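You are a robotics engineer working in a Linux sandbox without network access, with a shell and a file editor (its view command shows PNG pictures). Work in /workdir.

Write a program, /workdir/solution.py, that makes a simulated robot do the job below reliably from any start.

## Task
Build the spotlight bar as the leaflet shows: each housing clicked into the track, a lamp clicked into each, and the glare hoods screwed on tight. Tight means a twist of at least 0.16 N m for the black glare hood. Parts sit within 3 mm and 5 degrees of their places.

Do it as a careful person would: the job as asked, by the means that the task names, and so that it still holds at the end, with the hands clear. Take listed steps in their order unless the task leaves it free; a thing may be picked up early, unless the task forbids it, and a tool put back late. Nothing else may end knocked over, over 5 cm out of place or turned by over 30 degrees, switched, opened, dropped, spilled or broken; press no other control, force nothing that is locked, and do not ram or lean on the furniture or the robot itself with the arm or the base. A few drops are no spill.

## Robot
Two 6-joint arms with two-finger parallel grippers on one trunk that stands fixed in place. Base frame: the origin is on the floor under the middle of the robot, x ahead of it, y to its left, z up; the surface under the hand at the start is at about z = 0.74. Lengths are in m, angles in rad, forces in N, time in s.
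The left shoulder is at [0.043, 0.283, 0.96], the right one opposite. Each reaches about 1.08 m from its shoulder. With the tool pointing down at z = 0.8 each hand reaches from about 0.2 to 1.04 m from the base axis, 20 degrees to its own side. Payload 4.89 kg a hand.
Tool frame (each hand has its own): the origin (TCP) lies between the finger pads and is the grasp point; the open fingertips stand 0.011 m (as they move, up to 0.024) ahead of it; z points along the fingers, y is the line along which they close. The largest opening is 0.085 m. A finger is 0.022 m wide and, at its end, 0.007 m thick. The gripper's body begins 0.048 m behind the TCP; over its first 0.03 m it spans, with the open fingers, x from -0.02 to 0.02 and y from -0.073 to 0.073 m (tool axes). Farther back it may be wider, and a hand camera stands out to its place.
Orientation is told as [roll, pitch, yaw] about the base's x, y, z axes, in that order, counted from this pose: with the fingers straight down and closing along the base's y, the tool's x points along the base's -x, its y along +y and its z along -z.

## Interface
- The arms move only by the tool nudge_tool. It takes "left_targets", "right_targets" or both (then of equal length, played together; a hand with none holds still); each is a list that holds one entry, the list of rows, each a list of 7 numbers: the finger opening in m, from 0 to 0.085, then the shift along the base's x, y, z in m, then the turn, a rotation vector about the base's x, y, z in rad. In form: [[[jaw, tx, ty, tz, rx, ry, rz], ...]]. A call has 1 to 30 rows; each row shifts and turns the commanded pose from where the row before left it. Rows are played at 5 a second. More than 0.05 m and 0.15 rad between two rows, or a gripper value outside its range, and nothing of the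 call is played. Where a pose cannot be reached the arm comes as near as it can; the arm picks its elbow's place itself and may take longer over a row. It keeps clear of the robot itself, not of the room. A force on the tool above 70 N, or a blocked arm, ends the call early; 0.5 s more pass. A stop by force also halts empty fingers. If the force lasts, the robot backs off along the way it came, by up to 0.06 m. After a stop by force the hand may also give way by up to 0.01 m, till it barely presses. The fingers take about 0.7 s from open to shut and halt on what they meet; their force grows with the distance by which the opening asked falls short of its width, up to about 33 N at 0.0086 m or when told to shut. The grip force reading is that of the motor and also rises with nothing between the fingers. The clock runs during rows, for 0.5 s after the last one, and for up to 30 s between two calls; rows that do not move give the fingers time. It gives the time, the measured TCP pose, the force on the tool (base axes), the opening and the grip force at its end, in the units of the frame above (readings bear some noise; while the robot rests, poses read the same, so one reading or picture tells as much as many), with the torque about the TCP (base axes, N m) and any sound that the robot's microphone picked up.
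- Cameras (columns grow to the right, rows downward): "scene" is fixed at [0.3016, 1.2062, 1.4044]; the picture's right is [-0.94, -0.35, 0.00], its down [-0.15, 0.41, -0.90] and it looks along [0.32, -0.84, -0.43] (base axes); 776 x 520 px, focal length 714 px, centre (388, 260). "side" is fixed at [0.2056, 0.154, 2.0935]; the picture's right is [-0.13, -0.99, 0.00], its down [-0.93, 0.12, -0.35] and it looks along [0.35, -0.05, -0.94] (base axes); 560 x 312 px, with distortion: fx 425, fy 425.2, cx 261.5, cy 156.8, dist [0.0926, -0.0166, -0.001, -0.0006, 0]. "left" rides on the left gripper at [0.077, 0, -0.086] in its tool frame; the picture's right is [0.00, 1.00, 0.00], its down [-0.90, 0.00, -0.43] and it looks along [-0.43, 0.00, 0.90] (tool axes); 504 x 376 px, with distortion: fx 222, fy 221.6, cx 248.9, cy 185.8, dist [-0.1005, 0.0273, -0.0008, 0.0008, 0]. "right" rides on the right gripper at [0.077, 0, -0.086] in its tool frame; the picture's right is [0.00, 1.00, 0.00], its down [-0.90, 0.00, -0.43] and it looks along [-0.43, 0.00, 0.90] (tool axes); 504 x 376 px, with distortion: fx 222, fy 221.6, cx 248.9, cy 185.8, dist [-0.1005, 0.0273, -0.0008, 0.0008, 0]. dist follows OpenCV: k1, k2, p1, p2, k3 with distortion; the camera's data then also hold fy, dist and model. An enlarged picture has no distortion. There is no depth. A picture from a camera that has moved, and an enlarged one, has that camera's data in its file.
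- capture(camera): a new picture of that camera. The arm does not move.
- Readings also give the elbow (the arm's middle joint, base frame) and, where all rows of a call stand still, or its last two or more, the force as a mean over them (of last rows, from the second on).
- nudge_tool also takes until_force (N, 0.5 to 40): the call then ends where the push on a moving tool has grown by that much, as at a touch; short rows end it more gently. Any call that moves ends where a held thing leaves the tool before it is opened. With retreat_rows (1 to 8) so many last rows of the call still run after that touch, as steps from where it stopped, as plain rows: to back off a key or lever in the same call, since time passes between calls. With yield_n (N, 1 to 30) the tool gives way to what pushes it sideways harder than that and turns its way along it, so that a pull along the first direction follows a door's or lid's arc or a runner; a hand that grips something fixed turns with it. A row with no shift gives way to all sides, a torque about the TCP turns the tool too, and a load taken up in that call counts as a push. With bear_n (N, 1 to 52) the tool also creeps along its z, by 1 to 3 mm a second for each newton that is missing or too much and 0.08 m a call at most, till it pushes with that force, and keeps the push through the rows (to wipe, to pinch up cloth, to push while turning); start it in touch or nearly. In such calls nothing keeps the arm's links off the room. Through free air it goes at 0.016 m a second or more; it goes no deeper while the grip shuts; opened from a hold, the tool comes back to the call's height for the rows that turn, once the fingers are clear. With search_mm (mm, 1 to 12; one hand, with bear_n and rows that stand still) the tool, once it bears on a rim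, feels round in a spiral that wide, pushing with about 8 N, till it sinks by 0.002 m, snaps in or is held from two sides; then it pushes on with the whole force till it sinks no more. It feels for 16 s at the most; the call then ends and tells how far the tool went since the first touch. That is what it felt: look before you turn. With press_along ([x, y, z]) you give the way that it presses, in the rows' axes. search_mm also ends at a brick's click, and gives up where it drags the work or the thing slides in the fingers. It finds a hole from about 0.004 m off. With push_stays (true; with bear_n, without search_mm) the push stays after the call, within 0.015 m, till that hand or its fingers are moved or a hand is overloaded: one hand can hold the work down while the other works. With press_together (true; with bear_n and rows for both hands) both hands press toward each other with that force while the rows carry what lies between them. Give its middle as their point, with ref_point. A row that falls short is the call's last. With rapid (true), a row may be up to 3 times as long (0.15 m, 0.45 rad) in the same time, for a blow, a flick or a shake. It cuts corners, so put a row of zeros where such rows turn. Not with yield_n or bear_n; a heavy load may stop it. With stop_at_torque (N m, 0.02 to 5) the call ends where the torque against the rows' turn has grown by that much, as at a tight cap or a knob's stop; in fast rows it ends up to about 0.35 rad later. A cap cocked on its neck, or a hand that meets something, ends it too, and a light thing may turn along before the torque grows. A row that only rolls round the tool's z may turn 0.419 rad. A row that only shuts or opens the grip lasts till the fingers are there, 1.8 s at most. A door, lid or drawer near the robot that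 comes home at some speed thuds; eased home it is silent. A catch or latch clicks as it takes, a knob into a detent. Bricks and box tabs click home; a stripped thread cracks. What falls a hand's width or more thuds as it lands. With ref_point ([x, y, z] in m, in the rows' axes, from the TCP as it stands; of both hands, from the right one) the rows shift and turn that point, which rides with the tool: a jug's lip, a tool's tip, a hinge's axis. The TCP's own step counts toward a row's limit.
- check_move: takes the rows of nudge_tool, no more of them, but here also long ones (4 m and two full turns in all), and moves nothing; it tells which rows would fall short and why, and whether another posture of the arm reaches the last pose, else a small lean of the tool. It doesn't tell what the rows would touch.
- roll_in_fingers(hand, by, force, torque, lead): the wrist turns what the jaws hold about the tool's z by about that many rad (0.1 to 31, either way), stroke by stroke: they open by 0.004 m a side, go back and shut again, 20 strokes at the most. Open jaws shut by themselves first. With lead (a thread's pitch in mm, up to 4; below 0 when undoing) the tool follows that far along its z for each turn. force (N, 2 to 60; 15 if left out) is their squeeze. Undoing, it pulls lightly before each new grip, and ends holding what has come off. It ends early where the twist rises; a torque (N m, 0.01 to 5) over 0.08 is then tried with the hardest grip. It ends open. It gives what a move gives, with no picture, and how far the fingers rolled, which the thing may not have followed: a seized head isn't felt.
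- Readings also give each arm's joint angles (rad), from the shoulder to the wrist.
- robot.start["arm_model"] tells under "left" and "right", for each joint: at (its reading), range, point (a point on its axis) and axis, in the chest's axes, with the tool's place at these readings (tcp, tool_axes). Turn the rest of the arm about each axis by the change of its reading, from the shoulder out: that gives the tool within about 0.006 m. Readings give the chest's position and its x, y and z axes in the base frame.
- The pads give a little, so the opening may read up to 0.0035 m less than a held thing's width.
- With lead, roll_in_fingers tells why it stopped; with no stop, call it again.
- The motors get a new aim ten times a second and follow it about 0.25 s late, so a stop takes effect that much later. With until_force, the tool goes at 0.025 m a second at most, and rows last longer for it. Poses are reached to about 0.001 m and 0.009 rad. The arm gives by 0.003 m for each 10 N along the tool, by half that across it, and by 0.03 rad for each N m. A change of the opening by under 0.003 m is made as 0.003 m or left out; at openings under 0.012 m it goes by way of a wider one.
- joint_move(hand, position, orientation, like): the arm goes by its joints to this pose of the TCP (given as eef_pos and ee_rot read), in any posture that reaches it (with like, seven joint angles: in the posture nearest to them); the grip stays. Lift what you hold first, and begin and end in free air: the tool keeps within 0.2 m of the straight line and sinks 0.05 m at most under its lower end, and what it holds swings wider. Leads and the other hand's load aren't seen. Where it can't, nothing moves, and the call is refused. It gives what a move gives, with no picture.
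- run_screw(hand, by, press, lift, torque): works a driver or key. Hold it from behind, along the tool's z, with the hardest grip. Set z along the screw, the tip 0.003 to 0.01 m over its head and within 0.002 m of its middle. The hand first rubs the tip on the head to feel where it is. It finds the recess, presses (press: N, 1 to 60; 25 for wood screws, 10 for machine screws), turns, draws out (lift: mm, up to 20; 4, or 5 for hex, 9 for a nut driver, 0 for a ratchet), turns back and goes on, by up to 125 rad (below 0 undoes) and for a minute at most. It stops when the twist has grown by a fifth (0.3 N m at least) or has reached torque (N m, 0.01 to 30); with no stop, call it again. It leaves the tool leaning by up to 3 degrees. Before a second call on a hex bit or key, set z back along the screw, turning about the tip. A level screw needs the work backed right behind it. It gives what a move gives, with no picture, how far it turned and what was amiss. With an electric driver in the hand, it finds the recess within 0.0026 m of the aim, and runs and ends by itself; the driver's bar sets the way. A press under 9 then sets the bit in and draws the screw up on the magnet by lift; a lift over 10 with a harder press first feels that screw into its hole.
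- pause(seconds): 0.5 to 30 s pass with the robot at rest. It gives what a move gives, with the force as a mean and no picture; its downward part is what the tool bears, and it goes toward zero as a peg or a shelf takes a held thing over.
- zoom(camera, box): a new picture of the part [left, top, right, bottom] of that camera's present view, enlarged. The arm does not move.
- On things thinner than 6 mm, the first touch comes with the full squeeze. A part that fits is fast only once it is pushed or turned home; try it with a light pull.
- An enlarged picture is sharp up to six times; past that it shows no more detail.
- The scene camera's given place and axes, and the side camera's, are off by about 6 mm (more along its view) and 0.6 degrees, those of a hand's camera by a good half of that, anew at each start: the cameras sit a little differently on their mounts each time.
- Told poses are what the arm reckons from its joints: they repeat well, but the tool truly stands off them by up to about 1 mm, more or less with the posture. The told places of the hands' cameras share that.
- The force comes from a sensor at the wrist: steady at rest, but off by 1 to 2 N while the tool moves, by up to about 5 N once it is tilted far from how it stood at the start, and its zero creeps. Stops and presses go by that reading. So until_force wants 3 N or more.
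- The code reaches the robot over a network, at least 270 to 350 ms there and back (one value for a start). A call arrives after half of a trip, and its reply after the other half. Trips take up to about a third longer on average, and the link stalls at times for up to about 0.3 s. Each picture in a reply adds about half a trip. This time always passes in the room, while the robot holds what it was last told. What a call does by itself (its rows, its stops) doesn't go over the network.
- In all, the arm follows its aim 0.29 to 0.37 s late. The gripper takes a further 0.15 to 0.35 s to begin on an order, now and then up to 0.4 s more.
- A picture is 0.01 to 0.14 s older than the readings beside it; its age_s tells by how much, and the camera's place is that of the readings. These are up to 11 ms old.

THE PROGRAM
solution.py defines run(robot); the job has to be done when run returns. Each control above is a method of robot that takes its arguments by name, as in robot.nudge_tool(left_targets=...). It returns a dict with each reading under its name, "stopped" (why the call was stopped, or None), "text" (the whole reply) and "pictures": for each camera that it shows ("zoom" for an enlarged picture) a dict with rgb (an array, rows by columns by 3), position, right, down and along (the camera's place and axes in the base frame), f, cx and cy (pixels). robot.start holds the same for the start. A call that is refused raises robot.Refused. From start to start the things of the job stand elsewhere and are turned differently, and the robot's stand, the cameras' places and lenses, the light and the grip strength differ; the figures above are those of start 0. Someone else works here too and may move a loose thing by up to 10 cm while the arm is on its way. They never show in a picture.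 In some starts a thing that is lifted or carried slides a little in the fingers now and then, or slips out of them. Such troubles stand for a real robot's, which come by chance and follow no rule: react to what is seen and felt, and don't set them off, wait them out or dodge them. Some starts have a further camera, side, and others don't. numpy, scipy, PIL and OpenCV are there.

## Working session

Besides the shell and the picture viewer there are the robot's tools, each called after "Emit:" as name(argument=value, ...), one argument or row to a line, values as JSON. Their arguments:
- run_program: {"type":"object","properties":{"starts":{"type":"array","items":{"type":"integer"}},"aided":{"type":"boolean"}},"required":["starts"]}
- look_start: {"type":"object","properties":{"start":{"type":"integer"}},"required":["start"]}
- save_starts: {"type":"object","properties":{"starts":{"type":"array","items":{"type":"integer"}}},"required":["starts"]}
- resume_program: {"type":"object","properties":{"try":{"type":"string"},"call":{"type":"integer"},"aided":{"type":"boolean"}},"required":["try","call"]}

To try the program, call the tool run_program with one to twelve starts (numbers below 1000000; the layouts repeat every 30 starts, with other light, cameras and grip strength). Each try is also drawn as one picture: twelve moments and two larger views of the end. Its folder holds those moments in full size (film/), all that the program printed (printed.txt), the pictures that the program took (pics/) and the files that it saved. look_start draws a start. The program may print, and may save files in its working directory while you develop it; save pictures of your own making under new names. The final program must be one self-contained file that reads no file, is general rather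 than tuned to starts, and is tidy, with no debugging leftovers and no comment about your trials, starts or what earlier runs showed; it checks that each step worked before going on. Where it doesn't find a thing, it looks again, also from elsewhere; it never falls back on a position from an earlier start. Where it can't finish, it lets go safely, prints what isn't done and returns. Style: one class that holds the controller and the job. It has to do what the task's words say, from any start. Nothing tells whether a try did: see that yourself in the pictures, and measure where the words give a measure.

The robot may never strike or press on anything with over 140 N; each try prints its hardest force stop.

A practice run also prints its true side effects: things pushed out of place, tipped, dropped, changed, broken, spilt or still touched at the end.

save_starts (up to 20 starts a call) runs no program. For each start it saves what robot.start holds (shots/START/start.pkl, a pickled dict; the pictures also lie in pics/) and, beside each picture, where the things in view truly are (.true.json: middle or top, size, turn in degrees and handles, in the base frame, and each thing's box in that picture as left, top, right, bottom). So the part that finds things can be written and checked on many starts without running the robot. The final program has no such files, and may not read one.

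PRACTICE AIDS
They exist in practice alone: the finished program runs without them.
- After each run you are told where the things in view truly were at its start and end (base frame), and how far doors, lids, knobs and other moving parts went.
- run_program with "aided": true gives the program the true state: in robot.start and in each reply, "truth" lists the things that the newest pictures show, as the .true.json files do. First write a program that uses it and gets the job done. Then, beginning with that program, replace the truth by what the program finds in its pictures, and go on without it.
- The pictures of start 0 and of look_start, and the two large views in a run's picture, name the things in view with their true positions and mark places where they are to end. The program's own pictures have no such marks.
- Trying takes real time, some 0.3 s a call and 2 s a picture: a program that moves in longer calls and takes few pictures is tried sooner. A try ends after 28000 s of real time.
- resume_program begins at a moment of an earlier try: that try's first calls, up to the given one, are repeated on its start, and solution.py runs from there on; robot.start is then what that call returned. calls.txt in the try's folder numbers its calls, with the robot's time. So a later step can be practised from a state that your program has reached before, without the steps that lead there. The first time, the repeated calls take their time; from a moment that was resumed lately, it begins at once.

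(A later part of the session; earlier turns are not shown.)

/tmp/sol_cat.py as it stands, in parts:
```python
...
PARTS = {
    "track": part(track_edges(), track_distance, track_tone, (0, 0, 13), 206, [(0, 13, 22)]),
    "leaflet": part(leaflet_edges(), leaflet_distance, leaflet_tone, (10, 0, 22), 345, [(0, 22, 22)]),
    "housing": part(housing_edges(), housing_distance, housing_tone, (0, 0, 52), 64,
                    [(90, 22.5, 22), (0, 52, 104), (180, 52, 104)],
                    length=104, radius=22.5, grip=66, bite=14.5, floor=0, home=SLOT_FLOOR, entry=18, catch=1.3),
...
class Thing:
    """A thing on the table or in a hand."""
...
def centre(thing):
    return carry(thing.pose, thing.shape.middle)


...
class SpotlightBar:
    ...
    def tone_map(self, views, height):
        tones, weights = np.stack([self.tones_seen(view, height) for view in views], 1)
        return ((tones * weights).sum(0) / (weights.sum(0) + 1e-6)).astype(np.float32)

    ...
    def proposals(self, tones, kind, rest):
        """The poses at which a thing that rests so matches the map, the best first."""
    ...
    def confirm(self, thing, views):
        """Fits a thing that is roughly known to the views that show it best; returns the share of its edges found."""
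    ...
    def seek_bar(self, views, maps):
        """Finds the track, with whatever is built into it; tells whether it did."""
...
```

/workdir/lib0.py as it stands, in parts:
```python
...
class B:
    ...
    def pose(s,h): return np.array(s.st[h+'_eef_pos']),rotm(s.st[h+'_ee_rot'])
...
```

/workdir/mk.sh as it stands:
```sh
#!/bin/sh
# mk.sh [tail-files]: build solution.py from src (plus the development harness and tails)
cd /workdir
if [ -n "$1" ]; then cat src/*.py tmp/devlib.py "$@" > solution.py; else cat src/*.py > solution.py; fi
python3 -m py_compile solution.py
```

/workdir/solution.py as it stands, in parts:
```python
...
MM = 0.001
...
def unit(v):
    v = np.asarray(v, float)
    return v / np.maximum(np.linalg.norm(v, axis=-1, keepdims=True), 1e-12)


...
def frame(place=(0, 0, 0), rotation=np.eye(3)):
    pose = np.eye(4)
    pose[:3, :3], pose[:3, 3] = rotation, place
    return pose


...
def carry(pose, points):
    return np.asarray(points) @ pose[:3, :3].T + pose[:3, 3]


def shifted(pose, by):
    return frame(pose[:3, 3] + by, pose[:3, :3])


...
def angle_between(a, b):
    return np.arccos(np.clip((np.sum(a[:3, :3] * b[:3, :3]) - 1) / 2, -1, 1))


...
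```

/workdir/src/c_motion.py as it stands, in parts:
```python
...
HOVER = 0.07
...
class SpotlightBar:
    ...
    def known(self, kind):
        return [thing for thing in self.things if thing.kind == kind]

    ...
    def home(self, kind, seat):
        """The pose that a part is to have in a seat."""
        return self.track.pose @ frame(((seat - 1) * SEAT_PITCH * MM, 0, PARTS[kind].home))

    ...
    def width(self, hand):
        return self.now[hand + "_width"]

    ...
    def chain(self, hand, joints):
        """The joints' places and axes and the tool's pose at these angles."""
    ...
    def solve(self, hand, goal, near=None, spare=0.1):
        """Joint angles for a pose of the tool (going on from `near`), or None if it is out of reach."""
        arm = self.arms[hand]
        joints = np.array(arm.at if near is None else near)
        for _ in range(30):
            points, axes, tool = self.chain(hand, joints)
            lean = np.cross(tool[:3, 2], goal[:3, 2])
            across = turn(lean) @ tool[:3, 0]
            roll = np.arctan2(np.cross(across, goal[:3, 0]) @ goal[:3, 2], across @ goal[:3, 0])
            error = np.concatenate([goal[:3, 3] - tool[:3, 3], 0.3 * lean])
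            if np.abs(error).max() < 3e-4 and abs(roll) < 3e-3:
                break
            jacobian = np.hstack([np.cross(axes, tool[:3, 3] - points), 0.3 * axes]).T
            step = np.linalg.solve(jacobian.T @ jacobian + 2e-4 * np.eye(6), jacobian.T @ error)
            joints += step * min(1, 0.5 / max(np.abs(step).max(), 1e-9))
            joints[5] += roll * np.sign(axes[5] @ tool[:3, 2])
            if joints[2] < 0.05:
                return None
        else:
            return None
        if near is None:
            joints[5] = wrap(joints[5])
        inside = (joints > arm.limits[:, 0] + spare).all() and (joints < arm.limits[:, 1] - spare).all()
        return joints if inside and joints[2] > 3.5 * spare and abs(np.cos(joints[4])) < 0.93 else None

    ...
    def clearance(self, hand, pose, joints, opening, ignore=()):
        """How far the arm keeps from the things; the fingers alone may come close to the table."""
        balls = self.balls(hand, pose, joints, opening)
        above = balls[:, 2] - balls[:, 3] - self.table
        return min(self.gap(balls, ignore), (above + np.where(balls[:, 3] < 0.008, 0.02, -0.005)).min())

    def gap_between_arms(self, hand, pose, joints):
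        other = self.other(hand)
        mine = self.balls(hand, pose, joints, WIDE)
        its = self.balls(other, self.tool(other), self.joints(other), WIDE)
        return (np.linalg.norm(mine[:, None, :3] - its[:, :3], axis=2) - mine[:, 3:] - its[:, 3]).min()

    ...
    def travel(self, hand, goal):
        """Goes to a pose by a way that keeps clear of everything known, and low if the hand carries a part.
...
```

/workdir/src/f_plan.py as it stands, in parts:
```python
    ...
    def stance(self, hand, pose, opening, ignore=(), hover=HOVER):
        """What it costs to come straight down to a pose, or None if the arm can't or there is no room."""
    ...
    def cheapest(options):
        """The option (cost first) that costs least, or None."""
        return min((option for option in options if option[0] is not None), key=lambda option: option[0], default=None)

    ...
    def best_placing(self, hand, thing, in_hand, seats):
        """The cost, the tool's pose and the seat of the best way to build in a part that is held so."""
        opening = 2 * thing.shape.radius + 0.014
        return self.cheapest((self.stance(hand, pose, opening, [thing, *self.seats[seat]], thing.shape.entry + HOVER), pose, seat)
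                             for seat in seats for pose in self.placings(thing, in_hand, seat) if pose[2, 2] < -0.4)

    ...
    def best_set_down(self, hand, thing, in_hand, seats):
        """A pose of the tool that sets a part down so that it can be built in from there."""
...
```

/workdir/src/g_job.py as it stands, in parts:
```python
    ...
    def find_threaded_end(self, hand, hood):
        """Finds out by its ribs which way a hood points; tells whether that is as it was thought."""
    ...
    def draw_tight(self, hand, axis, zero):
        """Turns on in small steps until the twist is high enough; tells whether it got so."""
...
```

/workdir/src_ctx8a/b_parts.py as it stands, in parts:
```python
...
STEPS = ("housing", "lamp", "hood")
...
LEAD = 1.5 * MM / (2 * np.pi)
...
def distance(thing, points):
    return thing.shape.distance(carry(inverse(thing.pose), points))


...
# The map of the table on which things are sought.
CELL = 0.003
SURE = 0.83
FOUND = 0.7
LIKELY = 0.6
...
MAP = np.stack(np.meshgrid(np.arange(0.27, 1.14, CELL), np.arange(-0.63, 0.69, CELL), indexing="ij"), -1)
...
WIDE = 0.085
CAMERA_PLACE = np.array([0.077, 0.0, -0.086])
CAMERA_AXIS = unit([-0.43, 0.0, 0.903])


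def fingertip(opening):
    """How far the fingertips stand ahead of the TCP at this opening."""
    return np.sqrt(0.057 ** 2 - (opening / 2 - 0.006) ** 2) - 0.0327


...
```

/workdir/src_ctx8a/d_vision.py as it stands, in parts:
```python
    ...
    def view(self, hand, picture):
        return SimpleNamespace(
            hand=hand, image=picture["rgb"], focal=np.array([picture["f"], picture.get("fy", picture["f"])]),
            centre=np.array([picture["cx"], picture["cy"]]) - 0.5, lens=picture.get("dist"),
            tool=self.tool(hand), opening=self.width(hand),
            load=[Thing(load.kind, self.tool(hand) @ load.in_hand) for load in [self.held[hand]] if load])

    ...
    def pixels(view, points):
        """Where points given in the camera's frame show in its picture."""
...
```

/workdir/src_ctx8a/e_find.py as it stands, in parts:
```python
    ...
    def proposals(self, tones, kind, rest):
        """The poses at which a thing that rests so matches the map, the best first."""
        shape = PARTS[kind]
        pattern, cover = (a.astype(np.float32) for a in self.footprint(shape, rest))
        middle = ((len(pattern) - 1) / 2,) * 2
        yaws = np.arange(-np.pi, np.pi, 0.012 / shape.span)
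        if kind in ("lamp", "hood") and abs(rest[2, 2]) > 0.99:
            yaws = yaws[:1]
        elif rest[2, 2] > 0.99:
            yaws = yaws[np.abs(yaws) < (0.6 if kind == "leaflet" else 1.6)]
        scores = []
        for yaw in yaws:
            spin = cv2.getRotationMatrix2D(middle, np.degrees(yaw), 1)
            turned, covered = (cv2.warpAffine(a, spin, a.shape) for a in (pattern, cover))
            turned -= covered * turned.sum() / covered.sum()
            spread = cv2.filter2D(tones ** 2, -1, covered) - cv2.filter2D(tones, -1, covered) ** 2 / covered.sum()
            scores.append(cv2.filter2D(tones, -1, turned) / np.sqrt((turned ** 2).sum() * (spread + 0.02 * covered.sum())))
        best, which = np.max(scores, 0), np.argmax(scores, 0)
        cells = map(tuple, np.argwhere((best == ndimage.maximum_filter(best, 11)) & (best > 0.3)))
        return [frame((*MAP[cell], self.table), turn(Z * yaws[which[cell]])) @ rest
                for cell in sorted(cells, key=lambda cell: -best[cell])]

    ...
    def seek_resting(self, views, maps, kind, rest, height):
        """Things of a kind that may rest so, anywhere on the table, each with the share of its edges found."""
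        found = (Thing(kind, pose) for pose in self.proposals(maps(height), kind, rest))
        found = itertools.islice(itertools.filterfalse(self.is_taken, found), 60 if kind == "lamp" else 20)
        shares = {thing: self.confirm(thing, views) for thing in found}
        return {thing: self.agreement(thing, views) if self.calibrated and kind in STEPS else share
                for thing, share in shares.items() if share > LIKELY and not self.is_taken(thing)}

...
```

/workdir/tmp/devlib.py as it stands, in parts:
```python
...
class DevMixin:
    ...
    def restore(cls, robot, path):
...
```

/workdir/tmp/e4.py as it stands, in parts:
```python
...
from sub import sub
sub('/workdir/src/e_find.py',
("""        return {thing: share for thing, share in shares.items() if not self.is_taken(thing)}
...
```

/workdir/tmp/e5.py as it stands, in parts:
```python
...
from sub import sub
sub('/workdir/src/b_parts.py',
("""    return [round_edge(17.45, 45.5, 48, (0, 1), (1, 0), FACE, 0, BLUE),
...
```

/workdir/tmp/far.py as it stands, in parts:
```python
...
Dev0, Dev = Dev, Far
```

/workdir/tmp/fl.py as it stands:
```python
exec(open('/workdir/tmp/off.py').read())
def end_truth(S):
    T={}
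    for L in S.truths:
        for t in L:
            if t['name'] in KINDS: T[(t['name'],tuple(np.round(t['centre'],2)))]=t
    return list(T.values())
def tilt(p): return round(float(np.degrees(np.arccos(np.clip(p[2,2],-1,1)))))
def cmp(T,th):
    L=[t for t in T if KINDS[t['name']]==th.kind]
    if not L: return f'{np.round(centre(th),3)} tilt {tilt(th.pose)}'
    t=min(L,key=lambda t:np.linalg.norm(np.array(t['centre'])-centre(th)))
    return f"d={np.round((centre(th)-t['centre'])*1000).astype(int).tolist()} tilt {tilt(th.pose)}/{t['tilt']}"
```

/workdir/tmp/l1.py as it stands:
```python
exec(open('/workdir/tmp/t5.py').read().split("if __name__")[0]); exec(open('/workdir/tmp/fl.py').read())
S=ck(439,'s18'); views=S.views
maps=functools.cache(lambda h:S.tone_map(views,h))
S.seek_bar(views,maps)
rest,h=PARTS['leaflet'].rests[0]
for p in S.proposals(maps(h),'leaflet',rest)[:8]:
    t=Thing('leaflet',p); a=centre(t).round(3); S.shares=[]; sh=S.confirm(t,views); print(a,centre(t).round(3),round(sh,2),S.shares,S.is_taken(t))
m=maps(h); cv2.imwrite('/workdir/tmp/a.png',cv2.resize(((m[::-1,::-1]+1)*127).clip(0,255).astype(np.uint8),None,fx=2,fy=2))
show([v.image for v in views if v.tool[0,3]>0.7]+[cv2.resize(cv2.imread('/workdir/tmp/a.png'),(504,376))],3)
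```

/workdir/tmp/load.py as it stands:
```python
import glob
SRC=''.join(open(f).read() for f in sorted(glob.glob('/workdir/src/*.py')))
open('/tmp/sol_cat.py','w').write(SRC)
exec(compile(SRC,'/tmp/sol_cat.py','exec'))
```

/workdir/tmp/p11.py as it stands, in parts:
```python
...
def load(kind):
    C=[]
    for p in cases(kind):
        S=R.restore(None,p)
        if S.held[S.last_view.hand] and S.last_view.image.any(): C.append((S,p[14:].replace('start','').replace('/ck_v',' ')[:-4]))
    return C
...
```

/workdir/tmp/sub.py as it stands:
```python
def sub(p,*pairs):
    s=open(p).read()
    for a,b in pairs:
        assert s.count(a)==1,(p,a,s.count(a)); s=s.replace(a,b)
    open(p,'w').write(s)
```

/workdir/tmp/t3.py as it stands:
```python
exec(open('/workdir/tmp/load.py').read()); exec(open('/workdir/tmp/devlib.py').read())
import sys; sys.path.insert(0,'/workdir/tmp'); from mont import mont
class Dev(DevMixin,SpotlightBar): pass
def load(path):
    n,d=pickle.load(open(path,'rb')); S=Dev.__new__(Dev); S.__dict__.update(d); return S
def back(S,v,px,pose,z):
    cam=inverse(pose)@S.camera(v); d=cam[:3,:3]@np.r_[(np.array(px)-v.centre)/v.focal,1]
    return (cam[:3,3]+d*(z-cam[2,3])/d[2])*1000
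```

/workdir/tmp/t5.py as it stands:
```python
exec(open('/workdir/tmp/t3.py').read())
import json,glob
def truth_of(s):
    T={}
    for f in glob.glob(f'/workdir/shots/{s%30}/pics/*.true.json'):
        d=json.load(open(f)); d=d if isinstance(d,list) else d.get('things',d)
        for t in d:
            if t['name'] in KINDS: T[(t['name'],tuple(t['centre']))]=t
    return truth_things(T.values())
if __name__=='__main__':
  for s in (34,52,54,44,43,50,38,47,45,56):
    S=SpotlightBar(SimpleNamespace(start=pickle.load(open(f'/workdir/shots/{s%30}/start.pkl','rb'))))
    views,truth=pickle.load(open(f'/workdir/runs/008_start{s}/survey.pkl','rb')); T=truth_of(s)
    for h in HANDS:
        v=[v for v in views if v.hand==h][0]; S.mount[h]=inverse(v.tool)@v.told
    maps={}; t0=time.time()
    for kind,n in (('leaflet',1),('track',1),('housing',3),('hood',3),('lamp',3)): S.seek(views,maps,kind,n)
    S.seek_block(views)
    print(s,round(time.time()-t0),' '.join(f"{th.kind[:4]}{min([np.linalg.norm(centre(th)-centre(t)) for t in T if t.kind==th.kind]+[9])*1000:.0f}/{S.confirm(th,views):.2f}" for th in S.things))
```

```bash
cd /workdir && sed -i 's/\[:8\]:/[:30]:/' tmp/l1.py && python3 tmp/l1.py; head -3 runs/028_start439/log.txt | cut -c1-300
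```

```text
[ 0.921 -0.006  0.762] [ 0.93  -0.006  0.762] 0.9 [] False
[0.336 0.66  0.762] [0.336 0.66  0.762] 0.14 [] False
[ 0.336 -0.597  0.762] [ 0.336 -0.597  0.762] 0.11 [] False
[ 0.336 -0.516  0.762] [ 0.336 -0.516  0.762] 0.0 [] False
[ 0.336 -0.492  0.762] [ 0.336 -0.492  0.762] 0.0 [] False
[ 0.66  -0.051  0.762] [ 0.66  -0.051  0.762] 0.52 [] False
[ 0.615 -0.63   0.762] [ 0.615 -0.63   0.762] 0.08 [] False
[ 0.705 -0.048  0.762] [ 0.705 -0.048  0.762] 0.27 [] True
[ 0.705 -0.003  0.762] [ 0.705 -0.003  0.762] 0.23 [] True
[ 0.708 -0.102  0.762] [ 0.708 -0.102  0.762] 0.23 [] True
[1.098 0.012 0.762] [1.113 0.016 0.762] 0.77 [] False
[ 1.098 -0.021  0.762] [ 1.114 -0.038  0.762] 0.97 [] False
[ 1.014 -0.021  0.762] [ 1.014 -0.021  0.762] 0.3 [] False
[1.116 0.636 0.762] [1.116 0.636 0.762] 0.0 [] False
[0.6   0.084 0.762] [0.6   0.084 0.762] 0.16 [] False
[1.014 0.006 0.762] [1.011 0.002 0.762] 0.61 [] False
[0.654 0.198 0.762] [0.654 0.198 0.762] 0.27 [] False
[0.657 0.243 0.762] [0.657 0.243 0.762] 0.24 [] False
[0.657 0.267 0.762] [0.657 0.267 0.762] 0.24 [] False
[ 1.008 -0.051  0.762] [ 1.008 -0.051  0.762] 0.28 [] False
[0.36  0.684 0.762] [0.36  0.684 0.762] 0.18 [] False
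[0.57  0.015 0.762] [0.57  0.015 0.762] 0.23 [] False
[0.612 0.132 0.762] [0.612 0.132 0.762] 0.18 [] False
[1.11  0.591 0.762] [1.11  0.591 0.762] 0.43 [] False
[0.615 0.639 0.762] [0.615 0.639 0.762] 0.15 [] False
[0.666 0.36  0.762] [0.666 0.36  0.762] 0.33 [] False
[0.615 0.669 0.762] [0.615 0.669 0.762] 0.14 [] False
[ 0.417 -0.45   0.762] [ 0.417 -0.45   0.762] 0.13 [] False
[ 0.612 -0.147  0.762] [ 0.612 -0.147  0.762] 0.27 [] False
[0.702 0.126 0.762] [0.702 0.126 0.762] 0.14 [] True
[18] stock True table 0.74 trac[0.687, -0.054, 0.753] leaf[1.114, -0.038, 0.762] hous[0.857, 0.35, 0.762] hous[0.825, 0.039, 0.762] hous[0.835, 0.177, 0.762] hood[0.505, -0.069, 0.762] hood[0.623, 0.239, 0.762] hood[1.138, -0.316, 0.765] lamp[0.728, -0.363, 0.782] lamp[0.793, -0.348, 0.782] lamp[0.6
[28] calibrate right True 0.7399060403043834
[39] calibrate left True 0.7396372159704169
```

View /workdir/tmp/m.png

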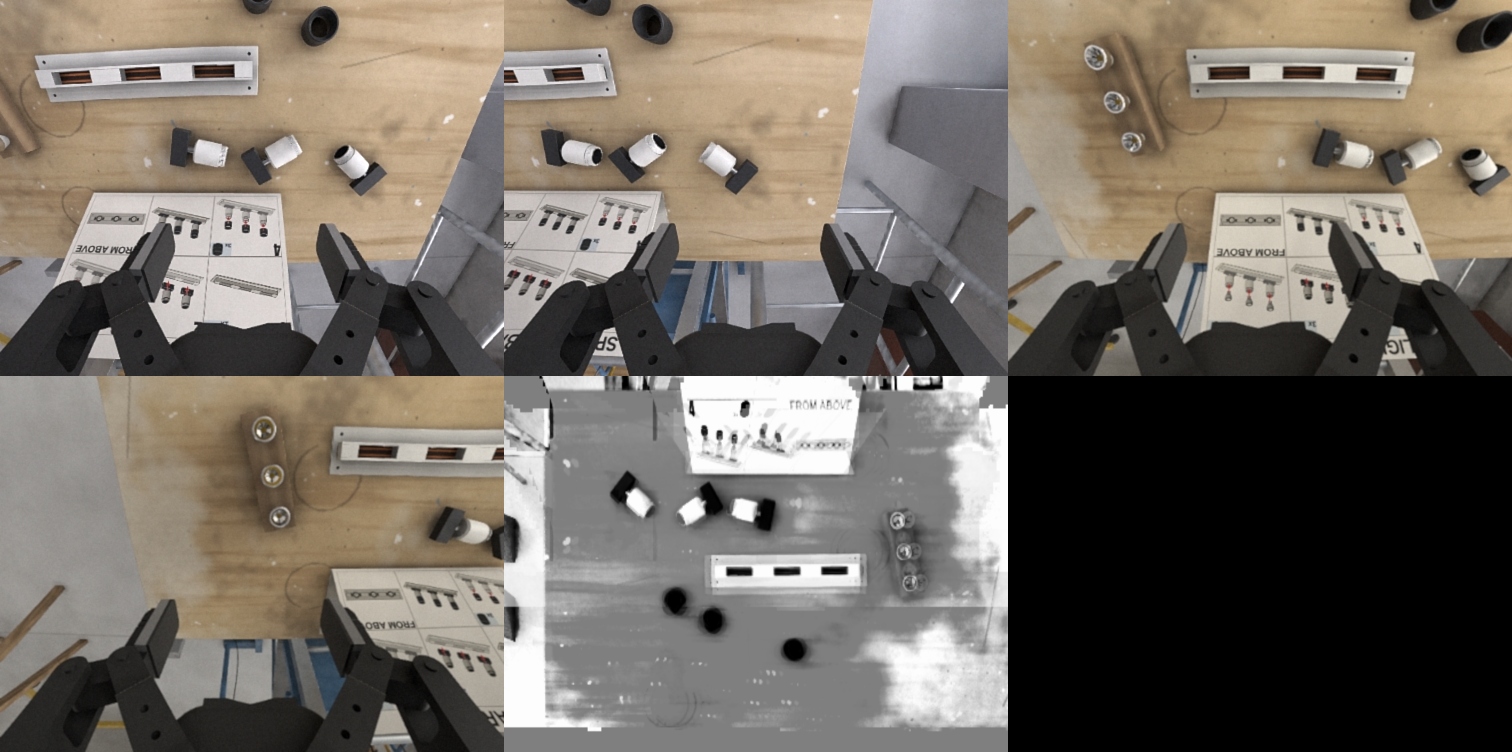

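```bash
cd /workdir && cat > tmp/l2.py <<'E'
exec(open('/workdir/tmp/t5.py').read().split("if __name__")[0]); exec(open('/workdir/tmp/fl.py').read())
D=sorted(d for d in glob.glob('/workdir/runs/0[23]*_start*') if os.path.isdir(d) and int(d.split('/')[-1][:3])>=27)
for d in D[int(sys.argv[1])::2]:
    f=sorted(glob.glob(d+'/ck_s*.pkl'),key=lambda f:int(f.split('_s')[-1][:-4]))[0]
    S=Dev.restore(None,f) if 'Dev' in globals() else None
    S.__class__=SpotlightBar
    views=S.views; maps=functools.cache(lambda h:S.tone_map(views,h)); S.seek_bar(views,maps)
    rest,h=PARTS['leaflet'].rests[0]; out=[]
    for i,p in enumerate(list(itertools.filterfalse(S.is_taken,(Thing('leaflet',p) for p in S.proposals(maps(h),'leaflet',rest))))[:20]):
        sh=S.confirm(p,views)
        if sh>0.6: out.append(f'{i}:({centre(p)[0]:.2f},{centre(p)[1]:.2f}){sh:.2f}')
    print(d[-3:],' '.join(out),flush=True)
E
cat tmp/off.py | head -20; export OMP_NUM_THREADS=1 OPENBLAS_NUM_THREADS=1; (python3 tmp/l2.py 0 > tmp/l2a.txt 2>&1 &); python3 tmp/l2.py 1 > tmp/l2b.txt 2>&1; sleep 5; cat tmp/l2?.txt | sort
```

```text
exec(open('/workdir/tmp/load.py').read()); exec(open('/workdir/tmp/devlib.py').read())
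import sys, re, json, glob
class Off(DevMixin,SpotlightBar): pass
def rundir(r):
    return r if os.path.isdir(str(r)) else sorted(glob.glob(f'/workdir/runs/*_start{r}'))[-1]
def ck(r,name): return Off.restore(None,f'{rundir(r)}/ck_{name}.pkl')
def oldview(S,r,n):
    """view n rebuilt from the tap log"""
    d=rundir(r); L=open(d+'/tap.txt').read().splitlines(); hand=L[n-1].split()[2]
    l=[l for l in L[:n] if f'nudge_tool {hand}' in l][-1]
    S.now[hand+'_eef_pos'],S.now[hand+'_ee_rot']=[eval(x) for x in re.search(r'-> p(\[.*?\]) r(\[.*?\])',l).groups()]
    S.now[hand+'_width']=float(re.search(r' w([\d.]+)',l).group(1))
    f=picfile(d,n); p=json.load(open(f[:-3]+'json')); p['rgb']=cv2.imread(f)[...,::-1].copy()
    return S.view(hand,p)
def drawm(S,view,things,hiding=None,scale=1):
    im=cv2.resize(view.image,None,fx=scale,fy=scale,interpolation=cv2.INTER_CUBIC)
    for th in things:
        m=S.match(th,view,0.0007,list(things)+list(S.things if hiding is None else hiding))
        if m:
            for p,g in zip((m.places+0.5)*scale-0.5,m.good):
420 0:(0.90,0.17)1.00 1:(0.72,0.11)0.67 10:(0.90,0.31)0.72
421 0:(0.90,-0.11)0.95 6:(1.13,-0.57)0.80
422 0:(0.86,0.03)0.97 18:(1.02,0.01)0.79
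423 0:(0.88,-0.09)0.96 10:(1.05,-0.09)0.66
424 0:(0.88,-0.07)0.99
425 1:(0.87,-0.03)0.93 6:(1.04,-0.05)0.78 7:(1.04,0.00)0.83
426 0:(0.90,-0.04)1.00 13:(1.05,-0.02)0.63
427 0:(0.98,0.04)0.95
428 0:(0.84,-0.05)1.00
429 0:(0.87,-0.01)1.00 7:(1.03,-0.05)0.76 9:(1.03,0.02)0.73
430 0:(0.98,-0.18)0.93
431 0:(0.89,0.12)1.00
432 0:(0.95,-0.04)0.92
433 1:(0.92,0.13)0.89
434 0:(0.92,-0.05)1.00 1:(0.79,0.07)0.61 8:(1.09,-0.05)0.61
435 0:(0.92,-0.04)0.89 14:(1.11,-0.03)0.60
436 0:(0.89,0.05)0.99 14:(1.06,0.03)0.67
437 0:(0.88,-0.02)1.00 10:(1.03,-0.00)0.67 13:(1.04,-0.05)0.89 16:(1.04,-0.06)0.78
438 0:(0.90,0.08)1.00 9:(1.08,0.08)0.69
439 0:(0.93,-0.01)0.90 7:(1.11,0.02)0.77 8:(1.11,-0.04)0.97 12:(1.01,0.00)0.61
440 0:(0.87,-0.08)0.97 11:(1.04,-0.10)0.66
441 0:(0.92,0.12)0.93 1:(0.70,0.12)0.70
442 0:(0.87,-0.03)0.88 7:(1.02,-0.07)0.75 8:(1.02,-0.01)0.74 9:(1.02,-0.07)0.72
443 0:(0.98,0.08)0.99
444 0:(0.92,-0.12)1.00 5:(1.14,0.38)0.63 16:(1.14,0.56)0.70 17:(1.13,-0.59)0.63
445 0:(0.97,-0.03)0.97
446 0:(0.95,0.04)1.00 13:(1.15,0.01)0.68
447 0:(0.87,-0.02)1.00 7:(1.05,0.00)0.66 8:(1.04,-0.05)0.82
448 0:(0.85,0.09)1.00
449 0:(0.86,-0.07)1.00
450 0:(0.91,0.16)1.00 9:(0.89,0.31)0.73 18:(1.14,-0.19)0.62
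451 0:(0.89,-0.10)1.00 3:(0.68,-0.10)0.64 10:(1.14,0.48)0.61
452 0:(0.86,0.03)1.00 1:(0.74,-0.01)0.64
453 0:(0.87,-0.09)1.00
454 0:(0.88,-0.07)1.00 19:(1.13,-0.41)0.62
455 0:(0.87,-0.02)0.95 7:(1.03,-0.05)0.74 8:(1.04,-0.00)0.75
486 0:(0.90,-0.04)1.00 19:(1.06,-0.01)0.75
488 0:(0.84,-0.06)1.00 3:(0.63,-0.08)0.63 14:(0.99,-0.09)0.70
490 0:(0.97,-0.19)0.95
492 0:(0.96,-0.04)0.89
495 0:(0.92,-0.04)0.99 9:(1.09,-0.02)0.63 17:(1.09,-0.03)0.68
497 0:(0.87,-0.02)0.99 4:(1.04,-0.05)0.84 5:(1.03,-0.00)0.71 6:(1.04,-0.06)0.77
499 0:(0.93,-0.00)1.00 9:(1.12,0.02)0.77 11:(1.11,-0.05)0.72
500 0:(0.88,-0.08)0.97
502 0:(0.87,-0.02)0.99 13:(1.03,-0.01)0.85 14:(1.02,-0.07)0.74 15:(1.02,-0.07)0.75
504 0:(0.92,-0.12)0.99 6:(1.13,0.40)0.91 7:(1.13,0.49)0.78 9:(1.13,0.57)0.93
506 0:(0.95,0.03)1.00
508 0:(0.85,0.09)0.99
512 0:(0.86,0.03)1.00
513 0:(0.88,-0.09)1.00
514 0:(0.88,-0.08)0.98 1:(0.65,-0.11)0.60 15:(1.12,-0.41)0.65
518 0:(0.84,-0.05)1.00 1:(0.63,-0.08)0.61
520 0:(0.98,-0.18)0.88
529 0:(0.93,-0.01)0.90
534 0:(0.93,-0.13)0.92 13:(1.14,0.50)0.77
539 0:(0.86,-0.07)0.91
```

```bash
cd /workdir && python3 - <<'E'
exec(open('tmp/sub.py').read())
sub('src/e_find.py',("""        cells = map(tuple, np.argwhere((best == ndimage.maximum_filter(best, 11)) & (best > 0.3)))
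""","""        cells = map(tuple, np.argwhere((best == ndimage.maximum_filter(best, 11)) & (best > 0.3) & (MAP[..., 0] < REACH)))
"""),("""60 if kind == "lamp" else 20)""","""{"lamp": 60, "leaflet": 4}.get(kind, 20))"""))
sub('src/b_parts.py',("CELL = 0.003\n","CELL = 0.003\nREACH = 1.08\n"))
E
cat tmp/p7.py; cat > tmp/l3.py <<'E'
exec(open('/workdir/tmp/t5.py').read().split("if __name__")[0]); exec(open('/workdir/tmp/fl.py').read())
D=sorted(d for d in glob.glob('/workdir/runs/0[23]*_start*') if os.path.isdir(d) and int(d.split('/')[-1][:3])>=24 and os.path.exists(d+'/log.txt'))
for d in D:
    F=sorted(glob.glob(d+'/things_*.pkl'),key=lambda f:int(f.split('_')[-1][:-4]))
    if len(F)<2: continue
    n=[int(f.split('_')[-1][:-4]) for f in F]; i=next(i for i in range(1,len(n)) if 15<n[i]-n[i-1]<26)
    A,B=([Thing(k,p) for k,p in pickle.load(open(f,'rb'))] for f in F[i-1:i+1])
    odd=[(t.kind,centre(t)[:2].round(2).tolist()) for t in A if min([np.linalg.norm(centre(t)-centre(o)) for o in B if o.kind==t.kind]+[1])>0.02]
    if odd or len(A)!=12 or len(B)!=12 or i>1: print(d[-12:],i,len(A),len(B),odd)
E
python3 tmp/l3.py
```

```text
exec(open('/workdir/tmp/fl.py').read())
# regression: take_stock on the saved surveys
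class R(Off):
    def accept(s, shares, needed): s.offered=shares; super().accept(shares,needed)
    def agreement(s,t,v): t.agree=1; return super().agreement(t,v)
    def add(s,t):
        super().add(t); s.log.append(f"{t.kind[:4]}{np.round(centre(t),3).tolist()}t{tilt(t.pose)}={s.offered[t]:.2f}{'g'*hasattr(t,'agree')}" if s.calibrated else f"{t.kind[:3]}{s.offered[t]:.2f}")
files=[f for pat in sys.argv[3:] for f in sorted(glob.glob(f'/workdir/runs/{pat}.pkl'))]
for f in files[int(sys.argv[1])::int(sys.argv[2])]:
    S=R.restore(None,f); S.log=[]; t0=time.time()
    for k,v in dict(last_seen={},slipped=set(),random=np.random.default_rng(0),sounds='').items(): S.__dict__.setdefault(k,v)
    if not isinstance(S.last_seen,dict): S.last_seen={}
    ok=S.take_stock(S.views,len(S.views)>8)
    try: old=pickle.load(open(f.replace('ck_s','things_'),'rb'))
    except: old=[]
    new=[(t.kind,t.pose) for t in S.things]
    mid=lambda k,p: carry(p,PARTS[k].middle)
    odd=lambda A,B:[f'{k[:4]}{np.round(mid(k,p),3).tolist()}' for k,p in A if k not in('leaflet',) and not any(k==k2 and np.linalg.norm(mid(k,p)-mid(k2,p2))<(0.004 if k!='block' else 0.01) for k2,p2 in B)]
    print(f[14:-4].replace('start','').replace('/ck_',' '),len(S.views),ok,f'{time.time()-t0:.0f}s',*S.log,*(['GONE',*odd(old,new)] if odd(old,new) else []),*(['NEW',*odd(new,old)] if odd(new,old) else []),flush=True)
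025_start345 2 12 12 []
025_start347 2 12 12 []
026_start378 2 12 12 []
027_start427 2 12 12 []
028_start435 2 12 11 [('lamp', [1.15, 0.34])]
028_start439 1 12 12 [('hood', [1.14, -0.32])]
028_start442 2 12 12 []
030_start486 2 12 12 []
030_start504 1 12 12 [('hood', [1.13, 0.09])]
```

```bash
cd /workdir && export OMP_NUM_THREADS=1 OPENBLAS_NUM_THREADS=1; P="02[5-9]_*/ck_s18 03*/ck_s18 02[5-9]_*/ck_s17 03*/ck_s17"; set -f; (nohup python3 tmp/p7.py 0 2 $P > tmp/p7a.txt 2>&1 &); timeout 570 python3 tmp/p7.py 1 2 $P > tmp/p7b.txt 2>&1; set +f; cat tmp/p7?.txt | wc -l; cat tmp/p7?.txt | grep -E "False|GONE|NEW|Error" | sort
```

```text
58
025_345 s18 8 False 20s lea0.90 hou0.94 hou0.89 hou0.88 hoo0.77 hoo0.71 lam0.87 lam0.85 lam0.85
025_347 s18 8 False 30s lea1.00 hou0.93 hou0.92 hou0.89 hoo1.00 hoo0.98 hoo0.97 lam0.80 lam0.76
026_378 s18 8 False 22s lea0.88 hou0.87 hou0.87 hou0.84 hoo0.82 hoo0.71 lam0.85 lam0.81 lam0.79
027_427 s18 8 False 39s lea0.95 hou0.89 hou0.88 hou0.81 hoo1.00 hoo0.99 hoo0.93 lam0.73
028_435 s18 8 False 31s lea0.89 hou0.88 hou0.88 hou0.82 hoo0.84 hoo0.83 lam0.74 lam0.70 GONE lamp[1.145, 0.337, 0.754]
028_439 s18 8 False 20s lea0.90 hou0.89 hou0.84 hou0.83 hoo0.77 hoo0.76 lam0.87 lam0.85 lam0.84 GONE hood[1.138, -0.316, 0.765]
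028_442 s18 8 False 19s lea0.88 hou0.86 hou0.82 hou0.77 lam0.89 lam0.88 lam0.75
030_486 s18 8 False 19s lea1.00 hou0.95 hou0.94 hou0.93 hoo1.00 hoo0.87 lam0.92 lam0.90 lam0.83
```

```bash
cd /workdir && sleep 200; cat tmp/p7?.txt | wc -l; cat tmp/p7?.txt | grep -E "False|GONE|NEW|Error" | sort | cut -c1-60; ./mk.sh; python3 - <<'E'
import ast,re,collections
src=open('/workdir/solution.py').read(); t=ast.parse(src)
names=collections.Counter(re.findall(r'[A-Za-z_]\w*',re.sub(r'""".*?"""|#.*','',src,flags=re.S if False else 0)))
for n in ast.walk(t):
    if isinstance(n,(ast.FunctionDef,ast.ClassDef)) and names[n.name]<2: print('unused def',n.name)
    if isinstance(n,ast.Name) and isinstance(n.ctx,ast.Store) and names[n.id]<2: print('unused name',n.id,n.lineno)
    if isinstance(n,ast.Attribute) and isinstance(n.ctx,ast.Store) and names[n.attr]<2: print('unused attr',n.attr)
for f in ast.walk(t):
    if isinstance(f,ast.FunctionDef):
        loads={n.id for n in ast.walk(f) if isinstance(n,ast.Name) and isinstance(n.ctx,ast.Load)}
        for a in f.args.args:
            if a.arg not in loads: print('unused arg',f.name,a.arg)
        for n in ast.walk(f):
            if isinstance(n,ast.Name) and isinstance(n.ctx,ast.Store) and n.id not in loads and n.id!='_': print('unused local',f.name,n.id)
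L=src.splitlines(); print(len(L),'lines; >120:',sum(len(l)>120 for l in L),'max',max(map(len,L)))
E
```

```text
64
025_345 s18 8 False 20s lea0.90 hou0.94 hou0.89 hou0.88 hoo0
025_347 s18 8 False 30s lea1.00 hou0.93 hou0.92 hou0.89 hoo1
026_378 s18 8 False 22s lea0.88 hou0.87 hou0.87 hou0.84 hoo0
027_427 s18 8 False 39s lea0.95 hou0.89 hou0.88 hou0.81 hoo1
028_435 s18 8 False 31s lea0.89 hou0.88 hou0.88 hou0.82 hoo0
028_439 s18 8 False 20s lea0.90 hou0.89 hou0.84 hou0.83 hoo0
028_442 s18 8 False 19s lea0.88 hou0.86 hou0.82 hou0.77 lam0
030_486 s18 8 False 19s lea1.00 hou0.95 hou0.94 hou0.93 hoo1
unused name CAMERA_PLACE 356
unused name CAMERA_AXIS 357
unused local arm_balls axes
unused local route points
1785 lines; >120: 22 max 130
```

```bash
cd /workdir && awk 'length>120{print FILENAME":"FNR": "$0}' src/*.py
```

```text
src/b_parts.py:194:     normals = unit(np.transpose([shape.distance(points + step) - shape.distance(points - step) for step in np.eye(3) * MM]))
src/c_motion.py:91:         return [seat for seat, parts in enumerate(self.seats) if len(parts) == STEPS.index(kind) and self.fast.issuperset(parts)]
src/c_motion.py:269:         room = min(self.clearance(hand, pose, joints, self.width(hand)), self.gap_between_arms(hand, pose, joints) - 0.03)
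src/d_vision.py:91:         return offsets[best + 1] + np.clip(0.25 * (a - c) / np.minimum(a - 2 * b + c, -1e-6), -0.5, 0.5), peaks[rows, best]
src/d_vision.py:104:         flow = np.stack([self.pixels(view, carry(to_camera, points + 1e-5 * axis)) - places for axis in np.eye(3)], 2) / 1e-5
src/e_find.py:53:             scores.append(cv2.filter2D(tones, -1, turned) / np.sqrt((turned ** 2).sum() * (spread + 0.02 * covered.sum())))
src/e_find.py:55:         cells = map(tuple, np.argwhere((best == ndimage.maximum_filter(best, 11)) & (best > 0.3) & (MAP[..., 0] < REACH)))
src/e_find.py:90:         """Fits a loose part to a close view, if need be in height and tilt too; returns the share of its edges found."""
src/e_find.py:160:             total += 4 * (facing * (errors.take(cells) - caution * (tones.take(cells) - due) ** 2)).mean(1) / len(surprises)
src/e_find.py:256:             self.things = [thing for thing in self.things if thing.kind != "block"] + (blocks[-1:] or self.known("block"))
src/e_find.py:299:                 if any(self.stance(hand, pose, WIDE, hover=0) is not None and self.travel(hand, pose) for pose in poses):
src/f_plan.py:8:         height = max(shape.grip, shape.floor + (shape.bite * np.cos(lean) + 0.011 * abs(np.sin(lean))) * (abs(lean) < 1.2))
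src/f_plan.py:9:         return frame(Z * min(height, shape.length + 0.002) - rotation[:, 2] * (fingertip(2 * shape.radius) - shape.bite),
src/f_plan.py:39:         room = min(self.clearance(hand, shifted(pose, Z * hover * share), joints + share * (above - joints), opening, ignore)
src/f_plan.py:43:         failures = sum(hand == other and np.linalg.norm(pose[:3, 3] - tried[:3, 3]) < 0.015 and angle_between(pose, tried) < 0.1
src/f_plan.py:67:         return self.cheapest((self.stance(hand, pose, opening, [thing, *self.seats[seat]], thing.shape.entry + HOVER), pose, seat)
src/g_job.py:42:         shades = cv2.remap(np.log(view.image.mean(2) + 5), *np.float32(grid).transpose(2, 0, 1), cv2.INTER_LINEAR).mean(0)
src/g_job.py:75:             in_doubt = thing.kind == "hood" and ("hood" in self.slipped or thing.pose[2, 2] < 0.9) and thing.troubles < 2
src/g_job.py:117:             slack[3:, 3:] = np.transpose([tilt * axes[:, 1], 0.12 * spin @ axis, 0.008 * np.cross(spin @ axis, axes[:, 1])])
src/g_job.py:143:         found = self.best_set_down(hand, thing, thing.in_hand, seats) or self.best_set_down(hand, thing, thing.in_hand, ())
src/g_job.py:196:         mouth = carry(self.home(thing.kind, seat), [(x, 0, shape.entry) for x in (-shape.radius - 0.012, shape.radius + 0.012)])
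src/g_job.py:337:             tight = not self.roll(hand, axis, stroke, stroke * LEAD, stop_at_torque=0.08) and self.draw_tight(hand, axis, zero)
```

```bash
cd /workdir && cp -r src src_ctx8b && python3 - <<'E'
exec(open('tmp/sub.py').read())
sub('src/b_parts.py',
("""    normals = unit(np.transpose([shape.distance(points + step) - shape.distance(points - step) for step in np.eye(3) * MM]))
""","""    slopes = [shape.distance(points + step) - shape.distance(points - step) for step in np.eye(3) * MM]
    normals = unit(np.transpose(slopes))
"""),
("""CAMERA_PLACE = np.array([0.077, 0.0, -0.086])
CAMERA_AXIS = unit([-0.43, 0.0, 0.903])
""",""))
sub('src/c_motion.py',
("""        return [seat for seat, parts in enumerate(self.seats) if len(parts) == STEPS.index(kind) and self.fast.issuperset(parts)]
""","""        return [seat for seat, parts in enumerate(self.seats)
                if len(parts) == STEPS.index(kind) and self.fast.issuperset(parts)]
"""),
("""        room = min(self.clearance(hand, pose, joints, self.width(hand)), self.gap_between_arms(hand, pose, joints) - 0.03)
""","""        room = min(self.clearance(hand, pose, joints, self.width(hand)),
                   self.gap_between_arms(hand, pose, joints) - 0.03)
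"""),
("""        points, axes, tool = self.chain(hand, joints)
        place, ahead""","""        points, _, tool = self.chain(hand, joints)
        place, ahead"""),
("""            points, axes, tool = self.chain(hand, joints)
            roll = (end""","""            _, axes, tool = self.chain(hand, joints)
            roll = (end"""))
sub('src/d_vision.py',
("""        return offsets[best + 1] + np.clip(0.25 * (a - c) / np.minimum(a - 2 * b + c, -1e-6), -0.5, 0.5), peaks[rows, best]
""","""        fraction = np.clip(0.25 * (a - c) / np.minimum(a - 2 * b + c, -1e-6), -0.5, 0.5)
        return offsets[best + 1] + fraction, peaks[rows, best]
"""),
("""        flow = np.stack([self.pixels(view, carry(to_camera, points + 1e-5 * axis)) - places for axis in np.eye(3)], 2) / 1e-5
""","""        flow = np.stack([(self.pixels(view, carry(to_camera, points + 1e-5 * axis)) - places) / 1e-5
                         for axis in np.eye(3)], 2)
"""))
sub('src/e_find.py',
("""            scores.append(cv2.filter2D(tones, -1, turned) / np.sqrt((turned ** 2).sum() * (spread + 0.02 * covered.sum())))
""","""            norm = np.sqrt((turned ** 2).sum() * (spread + 0.02 * covered.sum()))
            scores.append(cv2.filter2D(tones, -1, turned) / norm)
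"""),
("""        cells = map(tuple, np.argwhere((best == ndimage.maximum_filter(best, 11)) & (best > 0.3) & (MAP[..., 0] < REACH)))
""","""        peaks = (best == ndimage.maximum_filter(best, 11)) & (best > 0.3) & (MAP[..., 0] < REACH)
"""),("for cell in sorted(cells, key=lambda cell: -best[cell])]","for cell in sorted(map(tuple, np.argwhere(peaks)), key=lambda cell: -best[cell])]"),
('''"""Fits a loose part to a close view, if need be in height and tilt too; returns the share of its edges found."""''',
 '''"""Fits a loose part to a close view, if need be in height and tilt too; returns the share of edges found."""'''),
("""            total += 4 * (facing * (errors.take(cells) - caution * (tones.take(cells) - due) ** 2)).mean(1) / len(surprises)
""","""            explained = errors.take(cells) - caution * (tones.take(cells) - due) ** 2
            total += 4 * (facing * explained).mean(1) / len(surprises)
"""),
("""            self.things = [thing for thing in self.things if thing.kind != "block"] + (blocks[-1:] or self.known("block"))
""","""            if blocks:
                self.things = [thing for thing in self.things if thing.kind != "block"] + blocks[-1:]
"""),
("""                if any(self.stance(hand, pose, WIDE, hover=0) is not None and self.travel(hand, pose) for pose in poses):
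""","""                if any(self.travel(hand, pose) for pose in poses if self.stance(hand, pose, WIDE, hover=0) is not None):
"""))
sub('src/f_plan.py',
("""        height = max(shape.grip, shape.floor + (shape.bite * np.cos(lean) + 0.011 * abs(np.sin(lean))) * (abs(lean) < 1.2))
        return frame(Z * min(height, shape.length + 0.002) - rotation[:, 2] * (fingertip(2 * shape.radius) - shape.bite),
                     rotation)
""","""        below = (shape.bite * np.cos(lean) + 0.011 * abs(np.sin(lean))) * (abs(lean) < 1.2)
        height = min(max(shape.grip, shape.floor + below), shape.length + 0.002)
        return frame(Z * height - rotation[:, 2] * (fingertip(2 * shape.radius) - shape.bite), rotation)
"""),
("""        room = min(self.clearance(hand, shifted(pose, Z * hover * share), joints + share * (above - joints), opening, ignore)
                   for share in (0, 0.15, 0.5, 1))
""","""        room = min(self.clearance(hand, shifted(pose, Z * hover * t), joints + t * (above - joints), opening, ignore)
                   for t in (0, 0.15, 0.5, 1))
"""),
("""        failures = sum(hand == other and np.linalg.norm(pose[:3, 3] - tried[:3, 3]) < 0.015 and angle_between(pose, tried) < 0.1
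                       for other, tried in self.failed)
""","""        failures = sum(np.linalg.norm(pose[:3, 3] - tried[:3, 3]) < 0.015 and angle_between(pose, tried) < 0.1
                       for other, tried in self.failed if other == hand)
"""),
("""        opening = 2 * thing.shape.radius + 0.014
        return self.cheapest((self.stance(hand, pose, opening, [thing, *self.seats[seat]], thing.shape.entry + HOVER), pose, seat)
""","""        opening, hover = 2 * thing.shape.radius + 0.014, thing.shape.entry + HOVER
        return self.cheapest((self.stance(hand, pose, opening, [thing, *self.seats[seat]], hover), pose, seat)
"""))
sub('src/g_job.py',
("""        shades = cv2.remap(np.log(view.image.mean(2) + 5), *np.float32(grid).transpose(2, 0, 1), cv2.INTER_LINEAR).mean(0)
""","""        brightness = np.log(view.image.mean(2) + 5)
        shades = cv2.remap(brightness, *np.float32(grid).transpose(2, 0, 1), cv2.INTER_LINEAR).mean(0)
"""),
("""            in_doubt = thing.kind == "hood" and ("hood" in self.slipped or thing.pose[2, 2] < 0.9) and thing.troubles < 2
            if in_doubt and not self.find_threaded_end(hand, thing):
""","""            in_doubt = thing.kind == "hood" and ("hood" in self.slipped or thing.pose[2, 2] < 0.9)
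            if in_doubt and thing.troubles < 2 and not self.find_threaded_end(hand, thing):
"""),
("""            slack[3:, 3:] = np.transpose([tilt * axes[:, 1], 0.12 * spin @ axis, 0.008 * np.cross(spin @ axis, axes[:, 1])])
""","""            slack[3:, 3:] = np.c_[tilt * axes[:, 1], 0.12 * spin @ axis, 0.008 * np.cross(spin @ axis, axes[:, 1])]
"""),
("""        found = self.best_set_down(hand, thing, thing.in_hand, seats) or self.best_set_down(hand, thing, thing.in_hand, ())
""","""        found = (self.best_set_down(hand, thing, thing.in_hand, seats)
                 or self.best_set_down(hand, thing, thing.in_hand, ()))
"""),
("""        mouth = carry(self.home(thing.kind, seat), [(x, 0, shape.entry) for x in (-shape.radius - 0.012, shape.radius + 0.012)])
""","""        mouth = carry(self.home(thing.kind, seat), [(s * (shape.radius + 0.012), 0, shape.entry) for s in (-1, 1)])
"""),
("""            tight = not self.roll(hand, axis, stroke, stroke * LEAD, stop_at_torque=0.08) and self.draw_tight(hand, axis, zero)
""","""            ran_free = self.roll(hand, axis, stroke, stroke * LEAD, stop_at_torque=0.08)
            tight = not ran_free and self.draw_tight(hand, axis, zero)
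"""))
E
./mk.sh; awk 'length>120{print FILENAME":"FNR": "$0}' src/*.py; grep -n "WIDE = " -B3 -A3 solution.py; export OMP_NUM_THREADS=1; python3 tmp/mock.py 3 7 & python3 tmp/p7.py 0 1 "028_start439/ck_s18" "030_start504/ck_s18" "030_start499/ck_s[3-9]?" ; wait
```

```text
353-                 + [(x, y, 0.34, 0.35) for x, y in ((0.8, 0.6), (0.85, 0.42), (0.85, 0.18))])
354-
355-# The gripper, in the tool's frame.
356:WIDE = 0.085
357-
358-
359-def fingertip(opening):
3 [1, 3, 3, 3, 1] ok 11s 152 58 1285 cal5 cal5 hou:l0.8 hou:l0.8 hou:l1.6 DOWN hou:l0.8 lam:r0.0 lam:r0.0 lam:r0.0 hoo:l0.0 [r4.5/0.0] hoo:r0.0 [l4.5/0.0] hoo:l0.0 [l4.5/0.0]
028_439 s18 8 False 19s lea0.90 hou0.89 hou0.84 hou0.83 hoo0.77 hoo0.76 lam0.87 lam0.85 lam0.84 GONE hood[1.138, -0.316, 0.765]
7 [0, 3, 3, 3, 1] ok 11s 155 58 1342 cal5 cal5 hou:l0.8 hou:l0.9 hou:l1.6 DOWN hou:l0.8 lam:r0.0 lam:r0.0 lam:r0.0 hoo:l0.0 [r4.5/0.0] hoo:r0.0 [r4.5/0.0] hoo:r0.0 [r4.5/0.0]
030_504 s18 8 True 16s lea0.99 hou0.99 hou0.89 hou0.88 hoo0.85 hoo0.83 hoo0.73 lam0.89 lam0.86 lam0.86 GONE hood[1.134, 0.088, 0.765] NEW hood[0.58, -0.273, 0.764]
030_499 s39 8 True 1s
030_499 s72 8 True 2s hous[0.68, 0.073, 0.802]t0=0.96g
```

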